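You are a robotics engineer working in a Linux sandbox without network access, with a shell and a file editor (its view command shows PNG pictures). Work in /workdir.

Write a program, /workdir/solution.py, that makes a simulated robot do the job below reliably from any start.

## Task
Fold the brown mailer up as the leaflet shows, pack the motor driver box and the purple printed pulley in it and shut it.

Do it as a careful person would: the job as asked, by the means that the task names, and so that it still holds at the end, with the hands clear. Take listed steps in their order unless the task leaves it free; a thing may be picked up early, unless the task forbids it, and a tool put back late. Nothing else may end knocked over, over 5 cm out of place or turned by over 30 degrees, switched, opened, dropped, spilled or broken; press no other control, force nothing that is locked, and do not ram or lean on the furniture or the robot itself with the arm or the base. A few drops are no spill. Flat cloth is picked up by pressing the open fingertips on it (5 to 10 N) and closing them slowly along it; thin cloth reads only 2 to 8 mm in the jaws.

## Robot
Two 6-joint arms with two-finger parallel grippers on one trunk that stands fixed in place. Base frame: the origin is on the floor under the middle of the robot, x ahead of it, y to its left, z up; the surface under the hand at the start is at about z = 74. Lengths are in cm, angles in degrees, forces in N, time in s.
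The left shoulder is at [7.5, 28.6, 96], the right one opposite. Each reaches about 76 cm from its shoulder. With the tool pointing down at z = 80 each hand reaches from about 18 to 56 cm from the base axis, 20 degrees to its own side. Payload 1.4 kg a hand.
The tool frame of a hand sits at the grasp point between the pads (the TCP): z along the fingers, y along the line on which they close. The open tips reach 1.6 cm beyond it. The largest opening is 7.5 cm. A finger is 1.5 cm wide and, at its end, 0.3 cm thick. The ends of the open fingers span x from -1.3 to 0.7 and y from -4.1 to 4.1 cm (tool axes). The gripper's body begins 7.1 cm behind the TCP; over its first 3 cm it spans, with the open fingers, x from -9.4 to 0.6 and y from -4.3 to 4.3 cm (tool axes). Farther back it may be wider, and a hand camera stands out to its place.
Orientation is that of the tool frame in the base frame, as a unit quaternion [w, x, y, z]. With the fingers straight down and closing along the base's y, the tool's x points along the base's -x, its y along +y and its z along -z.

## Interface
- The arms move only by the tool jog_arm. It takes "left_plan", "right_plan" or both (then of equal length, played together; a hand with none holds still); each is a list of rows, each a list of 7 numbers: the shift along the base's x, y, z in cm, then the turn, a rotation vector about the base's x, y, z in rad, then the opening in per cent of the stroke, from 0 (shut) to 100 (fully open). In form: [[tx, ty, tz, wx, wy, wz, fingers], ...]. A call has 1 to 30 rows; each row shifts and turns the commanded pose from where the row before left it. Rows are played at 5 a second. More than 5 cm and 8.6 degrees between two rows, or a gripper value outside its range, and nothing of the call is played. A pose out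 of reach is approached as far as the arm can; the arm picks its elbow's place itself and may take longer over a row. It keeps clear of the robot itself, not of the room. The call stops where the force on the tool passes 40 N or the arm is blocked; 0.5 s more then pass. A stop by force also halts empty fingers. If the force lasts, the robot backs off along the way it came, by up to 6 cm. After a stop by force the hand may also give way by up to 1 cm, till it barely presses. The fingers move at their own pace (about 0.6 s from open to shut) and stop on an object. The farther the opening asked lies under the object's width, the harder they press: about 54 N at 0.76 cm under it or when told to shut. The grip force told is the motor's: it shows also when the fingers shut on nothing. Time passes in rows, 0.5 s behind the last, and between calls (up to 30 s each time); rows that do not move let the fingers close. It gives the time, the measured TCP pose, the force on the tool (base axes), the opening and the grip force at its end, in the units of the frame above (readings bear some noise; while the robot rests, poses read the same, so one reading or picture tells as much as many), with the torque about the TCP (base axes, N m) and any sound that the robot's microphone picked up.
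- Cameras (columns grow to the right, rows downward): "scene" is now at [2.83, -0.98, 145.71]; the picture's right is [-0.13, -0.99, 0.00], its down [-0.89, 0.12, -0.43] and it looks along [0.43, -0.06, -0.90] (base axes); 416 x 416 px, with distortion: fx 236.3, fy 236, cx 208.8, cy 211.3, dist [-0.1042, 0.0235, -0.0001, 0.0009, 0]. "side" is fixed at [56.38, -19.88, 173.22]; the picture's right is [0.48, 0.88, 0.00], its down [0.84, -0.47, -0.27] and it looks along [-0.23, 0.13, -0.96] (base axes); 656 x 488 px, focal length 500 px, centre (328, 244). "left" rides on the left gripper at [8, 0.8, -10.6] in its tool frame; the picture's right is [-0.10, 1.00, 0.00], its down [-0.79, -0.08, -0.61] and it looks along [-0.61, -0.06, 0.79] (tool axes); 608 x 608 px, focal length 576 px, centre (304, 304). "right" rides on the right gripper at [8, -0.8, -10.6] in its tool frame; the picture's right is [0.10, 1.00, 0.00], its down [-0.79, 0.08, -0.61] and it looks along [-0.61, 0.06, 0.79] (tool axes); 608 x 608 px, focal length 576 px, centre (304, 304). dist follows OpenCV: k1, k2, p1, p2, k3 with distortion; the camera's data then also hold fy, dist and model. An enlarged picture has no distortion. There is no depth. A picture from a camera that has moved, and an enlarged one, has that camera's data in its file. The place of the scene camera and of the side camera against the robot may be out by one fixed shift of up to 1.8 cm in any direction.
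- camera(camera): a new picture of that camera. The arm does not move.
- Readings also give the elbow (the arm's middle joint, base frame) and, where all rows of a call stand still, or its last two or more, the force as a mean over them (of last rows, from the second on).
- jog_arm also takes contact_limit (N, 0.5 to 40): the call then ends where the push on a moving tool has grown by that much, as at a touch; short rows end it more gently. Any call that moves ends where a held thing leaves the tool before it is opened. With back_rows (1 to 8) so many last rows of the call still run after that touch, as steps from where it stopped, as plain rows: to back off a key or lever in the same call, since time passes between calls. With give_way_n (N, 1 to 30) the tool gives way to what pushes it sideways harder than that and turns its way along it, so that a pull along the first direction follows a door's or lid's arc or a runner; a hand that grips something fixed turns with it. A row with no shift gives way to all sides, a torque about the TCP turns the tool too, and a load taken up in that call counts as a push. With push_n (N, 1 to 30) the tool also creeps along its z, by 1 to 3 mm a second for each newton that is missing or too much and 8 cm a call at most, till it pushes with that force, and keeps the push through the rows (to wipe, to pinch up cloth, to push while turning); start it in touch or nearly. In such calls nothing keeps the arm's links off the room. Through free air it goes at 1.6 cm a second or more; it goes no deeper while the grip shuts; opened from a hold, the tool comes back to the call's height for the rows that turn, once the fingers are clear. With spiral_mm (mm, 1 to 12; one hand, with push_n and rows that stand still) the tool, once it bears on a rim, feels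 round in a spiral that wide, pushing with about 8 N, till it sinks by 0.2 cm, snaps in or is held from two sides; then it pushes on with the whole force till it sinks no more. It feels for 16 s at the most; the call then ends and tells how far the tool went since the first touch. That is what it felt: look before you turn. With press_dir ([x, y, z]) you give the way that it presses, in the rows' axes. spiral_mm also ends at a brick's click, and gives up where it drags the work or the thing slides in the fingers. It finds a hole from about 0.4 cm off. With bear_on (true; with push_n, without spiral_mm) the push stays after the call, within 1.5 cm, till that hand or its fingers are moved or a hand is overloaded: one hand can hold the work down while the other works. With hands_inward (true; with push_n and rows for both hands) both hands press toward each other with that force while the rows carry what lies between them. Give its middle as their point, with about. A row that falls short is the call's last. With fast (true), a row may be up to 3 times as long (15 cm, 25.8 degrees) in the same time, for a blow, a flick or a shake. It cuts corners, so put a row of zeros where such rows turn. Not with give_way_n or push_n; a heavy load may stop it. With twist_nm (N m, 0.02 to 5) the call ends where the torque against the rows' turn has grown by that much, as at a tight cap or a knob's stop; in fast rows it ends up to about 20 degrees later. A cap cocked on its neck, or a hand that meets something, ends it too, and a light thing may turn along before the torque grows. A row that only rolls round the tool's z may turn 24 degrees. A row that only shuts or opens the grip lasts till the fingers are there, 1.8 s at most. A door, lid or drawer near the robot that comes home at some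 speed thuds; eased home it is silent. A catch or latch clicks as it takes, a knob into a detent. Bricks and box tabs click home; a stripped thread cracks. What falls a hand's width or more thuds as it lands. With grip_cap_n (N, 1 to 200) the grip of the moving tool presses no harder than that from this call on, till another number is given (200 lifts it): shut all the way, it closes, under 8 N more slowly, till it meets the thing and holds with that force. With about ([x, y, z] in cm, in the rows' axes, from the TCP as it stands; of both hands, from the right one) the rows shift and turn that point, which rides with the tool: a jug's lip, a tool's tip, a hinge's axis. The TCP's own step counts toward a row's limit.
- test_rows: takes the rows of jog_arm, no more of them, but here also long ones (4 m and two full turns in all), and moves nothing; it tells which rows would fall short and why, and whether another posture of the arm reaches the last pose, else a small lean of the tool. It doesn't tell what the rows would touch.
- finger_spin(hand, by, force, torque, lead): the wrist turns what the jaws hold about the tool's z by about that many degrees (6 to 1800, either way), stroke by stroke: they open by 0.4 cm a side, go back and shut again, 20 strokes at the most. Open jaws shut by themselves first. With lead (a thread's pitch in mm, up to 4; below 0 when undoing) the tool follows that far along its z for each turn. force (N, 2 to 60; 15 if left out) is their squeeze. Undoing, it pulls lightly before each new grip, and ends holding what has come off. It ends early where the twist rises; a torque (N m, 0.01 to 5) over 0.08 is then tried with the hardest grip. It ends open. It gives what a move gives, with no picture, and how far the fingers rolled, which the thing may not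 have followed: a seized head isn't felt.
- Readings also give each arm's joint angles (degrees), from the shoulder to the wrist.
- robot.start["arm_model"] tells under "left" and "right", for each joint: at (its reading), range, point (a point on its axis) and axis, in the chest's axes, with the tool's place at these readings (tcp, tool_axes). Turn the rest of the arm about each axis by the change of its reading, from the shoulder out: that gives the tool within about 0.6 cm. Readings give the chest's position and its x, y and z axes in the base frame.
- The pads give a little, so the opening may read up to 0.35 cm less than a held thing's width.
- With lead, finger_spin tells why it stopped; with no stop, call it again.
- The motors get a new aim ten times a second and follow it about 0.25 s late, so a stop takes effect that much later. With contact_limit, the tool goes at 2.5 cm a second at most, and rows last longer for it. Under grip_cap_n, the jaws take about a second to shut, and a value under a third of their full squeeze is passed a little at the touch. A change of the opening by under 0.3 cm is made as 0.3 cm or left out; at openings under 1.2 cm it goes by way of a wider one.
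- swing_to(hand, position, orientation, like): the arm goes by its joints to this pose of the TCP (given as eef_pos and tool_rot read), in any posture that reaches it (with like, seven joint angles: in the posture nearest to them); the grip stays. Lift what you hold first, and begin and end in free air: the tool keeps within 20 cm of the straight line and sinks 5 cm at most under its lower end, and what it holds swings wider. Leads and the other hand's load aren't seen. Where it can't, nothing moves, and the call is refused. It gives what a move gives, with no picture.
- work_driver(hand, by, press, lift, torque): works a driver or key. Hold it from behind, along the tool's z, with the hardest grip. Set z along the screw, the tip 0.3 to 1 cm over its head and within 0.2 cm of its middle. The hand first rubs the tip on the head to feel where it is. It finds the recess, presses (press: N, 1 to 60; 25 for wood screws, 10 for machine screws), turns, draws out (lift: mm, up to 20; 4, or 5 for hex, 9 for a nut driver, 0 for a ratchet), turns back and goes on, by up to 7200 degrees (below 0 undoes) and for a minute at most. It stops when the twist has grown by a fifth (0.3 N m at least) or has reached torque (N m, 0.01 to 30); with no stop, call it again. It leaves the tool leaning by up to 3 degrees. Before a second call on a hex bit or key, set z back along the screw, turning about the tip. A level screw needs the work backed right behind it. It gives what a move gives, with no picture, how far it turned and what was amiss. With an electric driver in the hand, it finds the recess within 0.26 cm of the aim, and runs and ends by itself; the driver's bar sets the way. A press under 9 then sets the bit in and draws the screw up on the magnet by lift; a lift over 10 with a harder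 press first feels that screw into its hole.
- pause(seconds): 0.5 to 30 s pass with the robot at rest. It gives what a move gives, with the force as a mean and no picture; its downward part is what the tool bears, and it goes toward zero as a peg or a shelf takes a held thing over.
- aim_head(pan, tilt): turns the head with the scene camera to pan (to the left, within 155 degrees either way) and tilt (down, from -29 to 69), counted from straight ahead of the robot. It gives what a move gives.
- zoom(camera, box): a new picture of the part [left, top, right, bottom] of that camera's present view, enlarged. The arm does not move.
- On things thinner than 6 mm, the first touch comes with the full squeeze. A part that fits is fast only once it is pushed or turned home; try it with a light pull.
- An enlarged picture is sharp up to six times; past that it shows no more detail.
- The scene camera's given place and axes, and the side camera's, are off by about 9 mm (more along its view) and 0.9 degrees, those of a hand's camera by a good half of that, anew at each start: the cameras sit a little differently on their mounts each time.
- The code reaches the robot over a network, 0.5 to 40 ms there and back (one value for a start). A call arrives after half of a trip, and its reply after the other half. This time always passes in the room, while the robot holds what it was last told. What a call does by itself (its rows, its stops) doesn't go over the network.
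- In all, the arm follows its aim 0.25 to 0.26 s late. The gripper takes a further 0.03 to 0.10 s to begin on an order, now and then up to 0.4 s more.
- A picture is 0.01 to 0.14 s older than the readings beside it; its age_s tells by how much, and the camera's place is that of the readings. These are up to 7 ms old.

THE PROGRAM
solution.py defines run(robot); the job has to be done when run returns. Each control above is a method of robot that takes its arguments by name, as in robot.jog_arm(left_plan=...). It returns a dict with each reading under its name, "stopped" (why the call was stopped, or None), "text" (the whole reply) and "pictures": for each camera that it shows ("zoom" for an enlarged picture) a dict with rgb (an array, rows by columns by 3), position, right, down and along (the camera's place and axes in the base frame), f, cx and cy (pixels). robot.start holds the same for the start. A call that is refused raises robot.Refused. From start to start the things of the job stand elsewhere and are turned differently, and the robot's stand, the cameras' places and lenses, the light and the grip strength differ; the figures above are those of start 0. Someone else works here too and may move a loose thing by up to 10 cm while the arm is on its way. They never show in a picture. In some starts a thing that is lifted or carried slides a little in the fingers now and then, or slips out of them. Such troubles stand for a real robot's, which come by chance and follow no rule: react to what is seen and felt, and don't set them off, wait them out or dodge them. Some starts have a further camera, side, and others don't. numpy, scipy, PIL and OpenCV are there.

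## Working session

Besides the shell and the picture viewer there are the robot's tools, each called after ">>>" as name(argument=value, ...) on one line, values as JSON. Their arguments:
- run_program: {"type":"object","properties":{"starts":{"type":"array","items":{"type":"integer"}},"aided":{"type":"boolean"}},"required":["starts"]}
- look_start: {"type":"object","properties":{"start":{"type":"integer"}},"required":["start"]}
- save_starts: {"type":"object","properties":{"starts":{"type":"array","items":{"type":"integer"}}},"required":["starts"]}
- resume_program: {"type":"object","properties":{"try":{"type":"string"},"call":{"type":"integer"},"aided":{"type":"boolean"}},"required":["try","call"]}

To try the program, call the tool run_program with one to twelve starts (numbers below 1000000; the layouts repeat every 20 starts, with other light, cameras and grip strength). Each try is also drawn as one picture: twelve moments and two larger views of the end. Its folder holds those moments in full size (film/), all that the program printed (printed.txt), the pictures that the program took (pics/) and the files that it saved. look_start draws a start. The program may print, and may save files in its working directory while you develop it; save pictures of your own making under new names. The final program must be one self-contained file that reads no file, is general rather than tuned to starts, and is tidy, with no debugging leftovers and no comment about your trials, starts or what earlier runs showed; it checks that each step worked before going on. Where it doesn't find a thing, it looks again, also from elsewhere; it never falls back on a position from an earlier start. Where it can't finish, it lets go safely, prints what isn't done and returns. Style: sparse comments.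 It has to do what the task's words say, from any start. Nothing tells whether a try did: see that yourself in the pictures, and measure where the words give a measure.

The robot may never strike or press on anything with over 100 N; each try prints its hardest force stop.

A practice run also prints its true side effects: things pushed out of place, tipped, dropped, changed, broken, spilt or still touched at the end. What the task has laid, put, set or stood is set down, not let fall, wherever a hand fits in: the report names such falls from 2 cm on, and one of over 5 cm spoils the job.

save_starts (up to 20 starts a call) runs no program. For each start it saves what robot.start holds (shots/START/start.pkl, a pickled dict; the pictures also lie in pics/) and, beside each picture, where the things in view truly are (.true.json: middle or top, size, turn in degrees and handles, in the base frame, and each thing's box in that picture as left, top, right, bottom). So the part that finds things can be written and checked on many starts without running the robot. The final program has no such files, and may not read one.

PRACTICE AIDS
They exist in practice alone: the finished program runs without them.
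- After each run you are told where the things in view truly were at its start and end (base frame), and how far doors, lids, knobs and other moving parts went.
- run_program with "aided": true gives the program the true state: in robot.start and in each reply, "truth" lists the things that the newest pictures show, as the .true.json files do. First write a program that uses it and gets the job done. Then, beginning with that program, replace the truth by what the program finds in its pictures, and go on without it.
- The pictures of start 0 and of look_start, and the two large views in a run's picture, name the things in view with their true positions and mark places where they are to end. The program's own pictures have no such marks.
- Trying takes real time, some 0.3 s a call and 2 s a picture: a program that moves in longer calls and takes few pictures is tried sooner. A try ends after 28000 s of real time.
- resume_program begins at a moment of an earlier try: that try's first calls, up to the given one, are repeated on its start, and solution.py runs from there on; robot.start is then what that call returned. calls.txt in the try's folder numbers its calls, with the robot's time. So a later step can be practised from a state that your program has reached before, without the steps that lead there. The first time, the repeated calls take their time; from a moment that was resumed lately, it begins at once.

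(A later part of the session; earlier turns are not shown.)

```bash
cd /workdir; sed -n 1,560p solution.py
```

```text
"""Folds the brown mailer from its flat blank, packs the motor driver box and the pulley, and shuts it.

Lengths are in cm, angles in degrees, forces in N.
"""
import copy
import re
from collections import namedtuple

import cv2
import numpy as np
from scipy.optimize import least_squares
from scipy.spatial.transform import Rotation

LEFT, RIGHT = 1, -1
NAME = {LEFT: "left", RIGHT: "right"}
X, Y, Z = np.eye(3)
MIRROR = np.diag([1.0, -1.0, 1.0])
OPEN = 7.5
TABLE = 74.0
STIFFNESS = np.array([80.0, 75, 80, 15, 11, 11])
LOWEST, HIGHEST = np.array([(-148, -88, 14, -88, 2, -118), (173, 118, 175, 88, 178, 118)])

Pose = namedtuple("Pose", "p R gap")


class Failed(Exception):
    pass


def vec(*a):
    return np.array(a, float)


def rot(axis, degrees):
    return cv2.Rodrigues(axis * np.radians(degrees))[0]


def turn_between(a, b):
    return Rotation.from_matrix(b @ a.T).as_rotvec()


def cos(degrees):
    return np.cos(np.radians(degrees))


def sin(degrees):
    return np.sin(np.radians(degrees))


def tool(heading=0, tilt=0, pitch=0):
    """Fingers down, their slanted side toward `heading`; the wrist leans to the +y finger (tilt) and to the camera (pitch)."""
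    return rot(Z, heading) @ rot(X, -tilt) @ rot(Y, -pitch) @ np.diag([-1.0, 1.0, -1.0])


def blend(a, b, t):
    R = Rotation.from_rotvec(turn_between(a.R, b.R) * t).as_matrix() @ a.R
    return Pose(a.p + (b.p - a.p) * t, R, a.gap + (b.gap - a.gap) * t)


def rows_between(a, b, step, turn):
    return max(np.linalg.norm(b.p - a.p) / step, np.degrees(np.linalg.norm(turn_between(a.R, b.R))) / turn)


def shifted(pose, by):
    return pose._replace(p=pose.p + by)


def carried(pose, frame):
    return Pose(frame.p + frame.R @ pose.p, frame.R @ pose.R, pose.gap)


def relative(pose, frame):
    return Pose(frame.R.T @ (pose.p - frame.p), frame.R.T @ pose.R, pose.gap)


def mirrored(pose):
    return Pose(MIRROR @ pose.p, MIRROR @ pose.R @ MIRROR, pose.gap)


def joints(side, pose):
    """The joint angles that reach a pose (as the right arm's), and how far it lies beyond the arm's length."""
    p, R, _ = mirrored(pose) if side == LEFT else pose
    w = p - R @ vec(4.42, 0, 16.63) - vec(6, -30, 96)
    q1 = np.degrees(np.arctan2(w[1], w[0]))
    R1 = rot(Z, q1)
    z = R1.T @ R[:, 2]
    b = np.degrees(np.arctan2(z[0], z[2])) % 360
    q5 = 90 - np.degrees(np.arcsin(z[1]))
    w = R1.T @ w - vec(2 + 7.4 * sin(b), 0, 7.4 * cos(b))
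    upper, fore = 26.4, np.hypot(24.5, 6)
    c = (w @ w - upper ** 2 - fore ** 2) / (2 * upper * fore)
    e = np.arccos(np.clip(c, -1, 1))
    q2 = np.degrees(np.arctan2(w[0], w[2]) - np.arctan2(fore * np.sin(e), upper + fore * np.cos(e)))
    q3 = np.degrees(e + np.arctan2(6, 24.5))
    M = (R1 @ rot(Y, b) @ rot(X, q5 - 90)).T @ R
    return vec(q1, q2, q3, b - q2 - q3, q5, np.degrees(np.arctan2(M[1, 0], M[0, 0]))), max(abs(c) - 1, 0)


def joint_room(side, pose):
    """Degrees left to the nearest joint limit at this pose; negative where it is out of reach."""
    q, beyond = joints(side, pose)
    return min((q - LOWEST).min(), (HIGHEST - q).min()) - 100 * beyond


def stand_room(side, pose):
    """Centimetres left between the hand and the robot's stand."""
    balls = np.array([(9, 0.8 * side, -11.4, 3.2), (0, pose.gap / 2, 1.6, 2.5), (0, -pose.gap / 2, 1.6, 2.5), (-4.4, 0, -16.6, 4)]
                     + [(x, y, z, 5.7) for x in (-6.5, -2.1) for y in (-2.8, 2.8) for z in (-7.1, -10)])
    off = (balls[:, :3] @ pose.R.T + pose.p)[:, ::2] - (14.9, 84.8)
    return (np.linalg.norm(np.maximum(off, 0), axis=1) + np.minimum(off.max(1), 0) - balls[:, 3]).min()


def chain(q):
    """The right arm at these angles: the tool's pose, and each joint's place and axis."""
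    R, p, places, axes = np.eye(3), vec(6, -30, 96), [], []
    for angle, axis, link in zip(q - vec(0, 0, 0, 0, 90, 0), (Z, Y, Y, Y, X, Z),
                                 ((2, 0, 0), (0, 0, 26.4), (-6, 0, 24.5), (0, 0, 7.4), (0, 0, 0), (4.42, 0, 16.63))):
        places.append(p)
        axes.append(R @ axis)
        R = R @ rot(axis, angle)
        p = p + R @ vec(*link)
    return Pose(p, R, 0.0), np.array(places), np.array(axes)


def eased(side, pose):
    """The pose, turned about the fingertips as far as the wrist's limits ask."""
    for _ in range(8):
        q = joints(side, pose)[0]
        excess = np.clip(np.clip(q, LOWEST, HIGHEST) - q, -10, 10)[3:]
        if np.abs(excess).max() < 0.1:
            break
        turn = rot(excess @ chain(q)[2][3:] @ (-MIRROR if side == LEFT else np.eye(3)), 0.6)
        pose = Pose(pose.p + 1.6 * (pose.R - turn @ pose.R)[:, 2], turn @ pose.R, pose.gap)
    return pose


def arm_shapes(side, pose):
    """An arm at this pose of its tool, as rounded convex parts: (corners, radius)."""
    at, axes = (a @ (MIRROR if side == LEFT else np.eye(3)) for a in chain(joints(side, pose)[0])[1:])
    half = pose.gap / 2
    hand = [([(x, s * (half + y), z) for z, back, thick in ((1.6, -0.6, 0.3), (-7.1, -8.4, 2.1)) for x in (back, 0.65) for y in (0, thick)], 0.1)
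            for s in NAME]
    hand += [([(x, y, z) for x in (-8.9, 0.1) for y in (-4.2, 4.2) for z in (-7.6, -10)], 0.7), ([(-4.4, 0, -10), (-4.4, 0, -17)], 3.8),
             ([(9, 0.8 * side, -11.4)], 2.2), ([(9, 0.8 * side, -13), (-1, 0, -13)], 1.2)]
    return ([(np.array(corners) @ pose.R.T + pose.p, radius) for corners, radius in hand]
            + [(at[i:i + 2], radius) for i, radius in ((1, 4.5), (2, 4.5), (3, 3.8))] + [(at[4] - np.outer((0, 6), axes[4]), 3.8)])


def weight_torques(q):
    hand, at, axes = chain(q)
    masses = vec(0, 1.3, 1.0, 0.45, 0.4, 0.7)
    centres = np.array([at[0], *(at[1:4] + at[2:5]) / 2, at[4] + hand.R @ vec(0, 0, 4), at[4] + hand.R @ vec(3, 0, 9)])
    return vec(*(np.cross(centres[j:] - at[j], -0.0981 * masses[j:, None] * Z).sum(0) @ axes[j] for j in range(6)))


def pushing(side, pose, force):
    """The aim at which the soft joints make the fingertips, standing at `pose`, push with this force."""
    hand, at, axes = chain(q := joints(side, pose)[0])
    force = MIRROR @ force if side == LEFT else force
    torques = np.einsum("ij,ij->i", np.cross(hand.p + 1.6 * hand.R[:, 2] - at, force), axes) / 100
    bent = chain(q + np.degrees(torques / STIFFNESS))[0]
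    if side == LEFT:
        hand, bent = mirrored(hand), mirrored(bent)
    return Pose(pose.p + bent.p - hand.p, bent.R @ hand.R.T @ pose.R, pose.gap)


class ArmError:
    """How a hand's true pose differs from its reading: the joints' offsets, their sag, and the world frame's own error."""

    def __init__(self, side, offsets=np.zeros(6), sag=np.zeros(6), frame=np.zeros(4)):
        self.side, self.offsets, self.sag, self.frame = side, offsets, sag, frame

    def true(self, reading, q=None, torques=None):
        q = joints(self.side, reading)[0] if q is None else q
        torques = weight_torques(q) if torques is None else torques
        plain, bent = chain(q)[0], chain(q + self.offsets + self.sag * torques)[0]
        if self.side == LEFT:
            plain, bent = mirrored(plain), mirrored(bent)
        G = rot(Z, self.frame[3])
        p = G @ (reading.p + bent.p - plain.p - 35 * X) + 35 * X + self.frame[:3]
        return Pose(p, G @ bent.R @ plain.R.T @ reading.R, reading.gap)

    def reading(self, pose):
        guess = pose
        for _ in range(3):
            got = self.true(guess)
            guess = Pose(guess.p + pose.p - got.p, pose.R @ got.R.T @ guess.R, pose.gap)
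        return guess


class Place:
    """A frame on the table: u ahead, v to the left. Poses are written for the left hand and mirrored for the right."""

    def __init__(self, x, y, yaw):
        self.origin, self.yaw, self.R = vec(x, y, TABLE), yaw, rot(Z, yaw)

    def point(self, u, v, z=0.0):
        return self.origin + self.R @ vec(u, v, z)

    def local(self, p):
        return self.R.T @ (p - self.origin)

    def pose(self, side, at, R, gap=0.0, ref=(0, 0, 1.6), force=None):
        """The pose that puts the tool's point `ref` at `at`, pushing with `force`."""
        pose = Pose(vec(*at) - R @ vec(*ref), R, gap)
        p, R, _ = mirrored(pose) if side == RIGHT else pose
        pose = Pose(self.origin + self.R @ p, self.R @ R, gap)
        return pose if force is None else pushing(side, pose, self.R @ (vec(*force) * vec(1, side, 1)))


class Arms:
    """Moves the hands in true poses; `sent` is the same aim as the motors count it."""

    def __init__(self, robot):
        self.robot, self.now, self.clicks = robot, robot.start, 0
        self.sent = {side: self.reading(side) for side in NAME}
        self.set_errors({side: ArmError(side) for side in NAME})

    def set_errors(self, errors):
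        self.error = errors
        self.aim = {side: errors[side].true(self.sent[side]) for side in NAME}

    def reading(self, side):
        w, x, y, z = self.now[NAME[side] + "_tool_rot"]
        R = Rotation.from_quat([x, y, z, w]).as_matrix()
        return Pose(vec(*self.now[NAME[side] + "_eef_pos"]), R, self.now[NAME[side] + "_width"])

    def read(self, side):
        return self.error[side].true(self.reading(side))

    def lag(self, side):
        return self.read(side).p - self.aim[side].p

    def move(self, goals, step=4.0, turn=7.5, rest=0, hitches=20, **options):
        """Takes each hand through its poses, past snaps out of its grip and slight lacks of reach; False if it can't."""
        goals = {side: [g] if isinstance(g, Pose) else list(g) for side, g in goals.items()}
        paths = {side: [self.aim[side]] for side in goals}
        for k in range(max(map(len, goals.values()))):
            legs = {side: (paths[side][-1], g[min(k, len(g) - 1)]) for side, g in goals.items()}
            n = max(1, int(np.ceil(max(rows_between(a, b, step, turn) for a, b in legs.values()) - 1e-6)))
            for side, (a, b) in legs.items():
                paths[side] += [blend(a, b, i / n) for i in range(1, n + 1)]
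        paths = {side: path[1:] + [path[-1]] * rest for side, path in paths.items()}
        for i in range(0, len(next(iter(paths.values()))), 30):
            before = dict(self.aim)
            short_row = self.play({side: path[i:i + 30] for side, path in paths.items()}, options)
            if self.now["stopped"]:
                snapped = re.search(r"row (\d+).*held thing left", self.now["stopped"])
                remaining = snapped and {**before, **{side: path[i + int(snapped[1]) - 1:] for side, path in paths.items()}}
            elif short_row:
                near = all(rows_between(self.aim[side], path[i + short_row - 1], 3, 10) < 1 for side, path in paths.items())
                remaining = near and {side: path[i + short_row:] or self.aim[side] for side, path in paths.items()}
            else:
                continue
            return bool(remaining and hitches) and self.move(remaining, hitches=hitches - 1, **options)
        return True

    def play(self, paths, options):
        """Sends one call and notes where the motors aim after it; gives the row that fell short, if one did."""
        sent = {side: [self.sent[side]] for side in paths}
        for side, path in paths.items():
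            for pose in path:
                last, pose = sent[side][-1], eased(side, self.error[side].reading(pose))
                sent[side].append(blend(last, pose, 1 / max(rows_between(last, pose, 4.9, 8.5), 1))._replace(gap=pose.gap))
        plans = {NAME[side] + "_plan": [[*map(float, b.p - a.p), *map(float, turn_between(a.R, b.R)),
                                         float(np.clip(100 * b.gap / OPEN, 0, 100))] for a, b in zip(path, path[1:])]
                 for side, path in sent.items()}
        self.now = self.robot.jog_arm(**plans, **options)
        self.clicks += "".join(re.findall("heard:.*", self.now["text"])).count("click")
        lacks = {side: re.search(NAME[side] + r" hand out of reach.*row (\d+).*short by ([\d.]+) cm and ([\d.]+)", self.now["text"])
                 for side in paths}
        row = max(int(lack[1]) if lack else 0 for lack in lacks.values())
        for side, path in paths.items():
            self.aim[side], self.sent[side] = path[row - 1], sent[side][row or -1]
            if lacks[side]:
                last, asked = sent[side][row - 1:row + 1]
                share = (float(lacks[side][2]) / 4.9 + float(lacks[side][3]) / 8.5) / (rows_between(last, asked, 4.9, np.inf)
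                                                                                       + rows_between(last, asked, np.inf, 8.5) + 1e-6)
                self.assume(side, blend(asked, last, min(share, 1)))
        if self.now["stopped"]:
            self.start_afresh()
        return row

    def assume(self, side, sent):
        self.sent[side] = sent._replace(gap=self.sent[side].gap)
        self.aim[side] = self.error[side].true(self.sent[side])

    def start_afresh(self):
        """After a stop the motors aim at where the hands are."""
        for side in NAME:
            self.assume(side, self.reading(side))

    def swing(self, side, pose):
        """Goes to a pose by the joints, into the posture that the arm had at the start."""
        p, R, _ = self.error[side].reading(pose)
        self.now = self.robot.swing_to(hand=NAME[side], position=p.tolist(), orientation=np.roll(Rotation.from_matrix(R).as_quat(), 1).tolist(),
                                       like=list(self.robot.start[NAME[side] + "_joint angles"]))
        self.start_afresh()

    def grip(self, side, gap, rest=2, **options):
        return self.move({side: self.aim[side]._replace(gap=gap)}, rest=rest, **options)

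    def travel(self, goals, height=12.0):
        """Up, across and down to each pose."""
        paths = {}
        for side, goal in goals.items():
            z, here = max(TABLE + height, goal.p[2]), self.aim[side]
            paths[side] = [here._replace(p=vec(*here.p[:2], max(here.p[2], z))), goal._replace(p=vec(*goal.p[:2], z)), goal]
        return self.move(paths, step=4.4)


THICK = 0.28
WALL_U, SIDE_V, EAR_V, WING_V = 5.39, 9.33, 9.0, 8.2
HEIGHT, LID_U, TUCK_U, TOP_V, INNER_V, EDGE_V = 5.88, 11.28, 21.73, 15.21, 15.87, 21.38


def blank_panels():
    """name: (parent, a point of its crease, the way it extends from there, outline), all in the flat blank."""
    def both(half):
        return half + [(u, -v) for u, v in half[::-1]]

    def across(half):
        return half + [(-u, v) for u, v in half[::-1]]

    notch = [(-11.23 + 1.12 * cos(a), 1.12 * sin(a)) for a in (15, 45, 70, 90)]
    corner = [(24.9 + 2.2 * sin(a), 5.5 + 2.2 * cos(a)) for a in (0, 30, 60, 90)]
    ear = [(5.71, 9.0), (5.71, 13.4), (6.1, 13.82), (9.47, 13.82), (10.87, 11.38), (11.05, 9.0)]
    wing = [(11.58, 8.2), (11.72, 8.97), (12.05, 9.7), (12.68, 10.62), (13.6, 11.5), (16.0, 13.1), (19.35, 13.1), (21.1, 8.2)]
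    panels = {"base": (None, (WALL_U, 0), (-1, 0), both([(-WALL_U, SIDE_V), (WALL_U, SIDE_V)])),
              "front": ("base", (-WALL_U, 0), (-1, 0), both(notch + [(-11.23, EAR_V), (-WALL_U, EAR_V)])),
              "back": (None, (WALL_U, 0), (1, 0), both([(WALL_U, EAR_V), (LID_U, EAR_V)])),
              "lid": ("back", (LID_U, 0), (1, 0), both([(LID_U, WING_V), (TUCK_U, WING_V)])),
              "tuck": ("lid", (TUCK_U, 0), (1, 0), both([(TUCK_U, 7.7)] + corner))}
    for s in NAME:
        for name, parent, v, outline in (
                ("front ear", "front", EAR_V, [(-u, v) for u, v in ear]), ("back ear", "back", EAR_V, ear),
                ("wing", "lid", WING_V, wing),
                ("outer", "base", SIDE_V, across([(WALL_U, SIDE_V), (5.53, 9.83), (5.53, TOP_V)])),
                ("top", ("outer", s), TOP_V, across([(5.09, TOP_V), (5.07, INNER_V)])),
                ("inner", ("top", s), INNER_V, across([(5.07, INNER_V), (4.76, EDGE_V), (3.95, EDGE_V), (3.7, 21.62),
                                                       (1.95, 21.62), (1.7, EDGE_V)]))):
            panels[name, s] = (parent, (0, s * v), (0, s), [(u, s * v) for u, v in outline])
    return panels


PANELS = blank_panels()
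SLOTS = [[(a * u, s * v) for u, v in ((1.67, 8.34), (3.97, 8.34), (3.97, 8.85), (1.67, 8.85))] for a in (1, -1) for s in NAME]


def inside(outline, uv):
    a = np.array(outline)
    b = np.roll(a, -1, 0)
    u, v = uv[:, :1], uv[:, 1:2]
    crossing = a[:, 0] + (v - a[:, 1]) * (b[:, 0] - a[:, 0]) / (b[:, 1] - a[:, 1] + 1e-12)
    return (((a[:, 1] > v) != (b[:, 1] > v)) & (u < crossing)).sum(1) % 2 == 1


def rim_points():
    """Points along the panels' rims: panel, place, outward normal, and the panel beyond (-1 at a cut edge)."""
    rows = []
    loops = [(i, p[3]) for i, p in enumerate(PANELS.values())] + [(0, slot) for slot in SLOTS]
    for k, (i, loop) in enumerate(loops):
        for a, b in zip(np.array(loop), np.roll(loop, -1, 0)):
            length = np.linalg.norm(b - a)
            normal = vec(b[1] - a[1], a[0] - b[0]) / length
            if inside(loop, ((a + b) / 2 + 0.02 * normal)[None])[0] != (k >= len(PANELS)):
                normal = -normal
            n = int(np.ceil(length / 0.6))
            rows += [[i, *(a + (b - a) * (j + 0.5) / n), *normal] for j in range(n)]
    rows = np.array(rows)
    beyond = np.full(len(rows), -1)
    probe = rows[:, 1:3] + 0.03 * rows[:, 3:5]
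    for i, panel in enumerate(PANELS.values()):
        beyond[inside(panel[3], probe) & (rows[:, 0] != i)] = i
    return rows[:, 0].astype(int), rows[:, 1:3], rows[:, 3:5], beyond


RIM_PANEL, RIM_AT, RIM_OUT, RIM_BEYOND = rim_points()


class Card:
    """The mailer as it stands: its place, the slope of the base and the back wall, and the angle of each other crease."""

    def __init__(self, x, y, yaw, angles=None):
        self.place, self.angles = Place(x, y, yaw), {name: (angles or {}).get(name, 0.0) for name in PANELS}
        frames = {None: (self.place.R, self.place.origin + THICK / 2 * Z)}
        for name, (parent, at, out, _) in PANELS.items():
            R, t = frames[parent]
            turn = rot(vec(out[1], -out[0], 0), self.angles[name])
            frames[name] = (R @ turn, t + R @ (vec(*at, 0) - turn @ vec(*at, 0)))
        self.R, self.t = (np.array([frames[name][k] for name in PANELS]) for k in (0, 1))

    def changed(self, by=(0, 0, 0), angles=None):
        x, y = self.place.origin[:2]
        return Card(x + by[0], y + by[1], self.place.yaw + by[2], {**self.angles, **(angles or {})})

    def bent(self, *pairs):
        return self.changed(angles=dict(pairs))

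    def frame(self, panel):
        i = list(PANELS).index(panel)
        return Pose(self.t[i], self.R[i], 0.0)

    def pose(self, panel, side, at, R, gap=0.0, ref=(0, 0, 1.6)):
        """A hand's pose on a panel, written as for the left hand on the flat blank."""
        pose = Pose(vec(*at) - R @ vec(*ref), R, gap)
        return carried(mirrored(pose) if side == RIGHT else pose, self.frame(panel))

    def points(self, panel, uvz):
        return np.einsum("nij,nj->ni", self.R[panel], uvz) + self.t[panel]

    def outlines(self):
        return [np.array(panel[3]) @ R[:, :2].T + t for panel, R, t in zip(PANELS.values(), self.R, self.t)]

    def hits(self, eye, points):
        """For each ray from the eye through a point, and each panel: how far along the ray it is met (inf if not)."""
        out = np.full((len(points), len(PANELS)), np.inf)
        for i, panel in enumerate(PANELS.values()):
            o, d = (eye - self.t[i]) @ self.R[i], (points - eye) @ self.R[i]
            along = -o[2] / (d[:, 2] + 1e-12)
            met = inside(panel[3], o[:2] + d[:, :2] * along[:, None]) & (along > 0)
            out[met, i] = along[met]
        return out


class View:
    """A picture without distortion, with the place of its camera."""

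    def __init__(self, picture, gains=1.0):
        self.f, self.centre = picture["f"], vec(picture["cx"], picture["cy"]) - 0.5
        self.eye = vec(*picture["position"])
        u, _, vt = np.linalg.svd(np.array([picture["right"], picture["down"], picture["along"]], float))
        self.axes = u @ vt
        self.rgb = cv2.GaussianBlur(np.asarray(picture["rgb"], np.float32), (0, 0), 0.9)
        self.hidden = np.zeros(self.rgb.shape[:2], np.uint8)
        self.tint(gains)

    def tint(self, gains):
        self.rgb = self.rgb * gains
        r, g, b = np.moveaxis(self.rgb, -1, 0)
        brown = np.clip(((r - b) / (r + 20) - 0.1) / 0.18, 0, 1)
        self.brown = brown * np.clip((0.11 - np.abs((g - b - 0.6 * (r - b)) / (r + 20) + 0.025)) / 0.04, 0, 1)
        self.light, self.likely = np.log(r + g + 30), self.brown

    def table_colours(self):
        """Samples from the middle of the table."""
        rows, columns = np.indices(self.hidden.shape)[:, ::8, ::8].reshape(2, -1)
        x, y, _ = self.on_plane(np.c_[columns, rows], TABLE).T
        return self.rgb[rows, columns][(abs(x - 36) < 16) & (abs(y) < 32)]

    def moved(self, shift, turn):
        other = copy.copy(self)
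        other.eye, other.axes = self.eye + shift, self.axes @ Rotation.from_rotvec(turn).as_matrix().T
        return other

    def project(self, points):
        d = (np.atleast_2d(points) - self.eye) @ self.axes.T
        return self.centre + self.f * d[:, :2] / np.maximum(d[:, 2:], 0.1)

    def on_plane(self, pixels, z):
        pixels = np.atleast_2d(pixels)
        d = np.c_[(pixels - self.centre) / self.f, np.ones(len(pixels))] @ self.axes
        return self.eye + d * ((z - self.eye[2]) / d[:, 2:])

    def scale(self, points):
        """Pixels to the centimetre at these points."""
        return self.f / np.maximum((np.atleast_2d(points) - self.eye) @ self.axes[2], 1.0)

    def overhead(self, image, middle, n, cell):
        """An image of this view as it lies on the level plane through `middle`: rows along x, columns along y."""
        grid = np.mgrid[-n:n + 1, -n:n + 1, :1].reshape(3, -1).T * cell + middle
        pixels = self.project(grid).reshape(2 * n + 1, -1, 2)
        return (sample(image, pixels) * self.holds(pixels)).astype(np.float32)

    def outline(self, card):
        shape = np.zeros_like(self.hidden)
        for outline in card.outlines():
            cv2.fillPoly(shape, [np.round(self.project(outline) * 16).astype(np.int32)], 1, shift=4)
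        return shape > 0

    def discount(self, hands, backdrop):
        """Marks what tells nothing of the card: what the arms and the robot's beam cover, and what is brown without it."""
        for side, pose in hands.items():
            for centres, radius in arm_shapes(side, pose):
                if ((centres - self.eye) @ self.axes[2]).min() > 5:
                    ring = np.array([(cos(a), sin(a)) for a in range(0, 360, 30)]) * (radius + 0.5)
                    points = self.project(centres)[:, None] + self.scale(centres)[:, None, None] * ring
                    cv2.fillConvexPoly(self.hidden, cv2.convexHull(points.reshape(-1, 2).astype(np.int32)), 1)
        pixels = np.moveaxis(np.indices(self.hidden.shape)[::-1], 0, -1)
        self.hidden[self.on_plane(pixels.reshape(-1, 2), 96)[:, 0].reshape(self.hidden.shape) < 14.4] = 1
        on_table = self.on_plane(pixels.reshape(-1, 2), TABLE)
        behind = sample(backdrop.likely, backdrop.project(on_table).reshape(pixels.shape)) if backdrop else 0
        self.likely = np.where(self.hidden, 0.5, self.brown * (1 - behind / 2))

    def without(self, card):
        """Leaves the card out of what is brown, so that the view can serve as a backdrop."""
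        self.likely = cv2.dilate(self.brown * (1 - cv2.dilate(self.outline(card).astype(np.uint8), np.ones((7, 7)))), np.ones((3, 3)))
        return self

    def holds(self, pixels, margin=2):
        within = ((pixels > margin) & (pixels < vec(*self.rgb.shape[1::-1]) - 1 - margin)).all(-1)
        column, row = np.moveaxis(pixels * within[..., None], -1, 0).astype(int)
        return within & (self.hidden[row, column] == 0)


def sample(image, pixels):
    pixels = pixels.astype(np.float32)
    return cv2.remap(image, pixels[..., 0], pixels[..., 1], cv2.INTER_LINEAR, borderMode=cv2.BORDER_REPLICATE)


class Edges:
    """The edges of the card that a view should show."""

    def __init__(self, view, card):
        normals = card.R[:, :, 2]
        face = np.sign(np.einsum("ij,ij->i", normals, view.eye - card.t))
        local = np.c_[RIM_AT, face[RIM_PANEL] * THICK / 2]
        P = card.points(RIM_PANEL, local)
        out = np.einsum("nij,nj->ni", card.R[RIM_PANEL][:, :, :2], RIM_OUT)
        along = np.cross(normals[RIM_PANEL], out)
        pixel = view.project(P)
        way = (view.project(P + 0.1 * along) - pixel)[:, ::-1] * (1, -1)
        way /= np.linalg.norm(way, axis=1, keepdims=True) + 1e-9
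        spread = np.einsum("ni,ni->n", view.project(P + 0.1 * out) - pixel, way) / (0.1 * view.scale(P))
        way *= np.sign(spread)[:, None]
        bent = np.einsum("ni,ni->n", normals[RIM_PANEL], normals[RIM_BEYOND]) < cos(35)
        keep = np.flatnonzero(view.holds(pixel) & ((RIM_BEYOND < 0) | bent) & (np.abs(spread) > 0.08))
        gap = 0.4 / np.linalg.norm(P[keep] - view.eye, axis=1)
        front = card.hits(view.eye, P[keep] - 0.15 * out[keep])
        front[np.arange(len(keep)), RIM_PANEL[keep]] = np.inf
        keep = keep[front.min(1) > 1 - gap]
        beside = P[keep] + 0.1 * (way[keep] @ view.axes[:2])
        behind = card.hits(view.eye, beside)
        behind[np.arange(len(keep)), RIM_PANEL[keep]] = np.inf
        self.free = np.isinf(behind.min(1))
        self.panel, self.local, self.pixel, self.way = RIM_PANEL[keep], local[keep], pixel[keep], way[keep]
        self.scale, self.view = view.scale(P[keep]), view

    def strengths(self, offsets):
        """How much the picture looks like each edge at these offsets (cm) across it."""
        at = self.pixel[:, None] + self.way[:, None] * (self.scale[:, None] * offsets)[..., None]
        step = 1.6 * self.way[:, None]
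        inner, outer = sample(self.view.brown, at - step), sample(self.view.brown, at + step)
        shade = sample(self.view.light, at - step) - sample(self.view.light, at + step)
        outline = np.maximum(inner - outer, inner * np.clip(shade, 0, 0.6) / 0.6)
        overlap = inner * np.clip(np.abs(shade), 0, 0.25) / 0.25
        return np.where(self.free[:, None], outline, 0.7 * overlap) * self.view.holds(at)

    def find(self, reach):
        """Moves each edge to where the picture shows it, within reach (cm); gives how clearly it shows."""
        offsets = np.linspace(-reach, reach, 2 * int(min(reach * self.scale.max(), 40)) + 3)
        strength = self.strengths(offsets)
        rating = cv2.GaussianBlur((strength * np.exp(-0.5 * (offsets / reach) ** 2)).astype(np.float32), (5, 1), 1.0)
        best = rating.argmax(1)
        self.found = self.pixel + self.way * (self.scale * offsets[best])[:, None]
        self.weight = np.clip((strength[np.arange(len(best)), best] - 0.15) / 0.35, 0, 1)
        return self.weight

    def misfit(self, view, card):
        d = view.project(card.points(self.panel, self.local)) - self.found
```

```bash
cd /workdir; python3 - <<'E'
import glob,cv2,numpy as np
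W=np.zeros((4*300,5*300,3),np.uint8)
for i,k in enumerate(range(230,240)):
    fs=sorted(glob.glob(f'runs/119_start{k}/pics/*.png'))
    side=[f for f in fs if f.endswith(('left.png','right.png'))][-1]
    for j,f in enumerate((side,fs[-1])):
        im=cv2.resize(cv2.imread(f),(300,300),interpolation=cv2.INTER_AREA)
        cv2.putText(im,str(k),(3,295),0,0.5,(255,0,0),1,cv2.LINE_AA)
        r=(i//5)*2+j; W[r*300:r*300+300,(i%5)*300:(i%5)*300+300]=im
cv2.imwrite('v/a.png',W)
E
```

```text
(no output)
```

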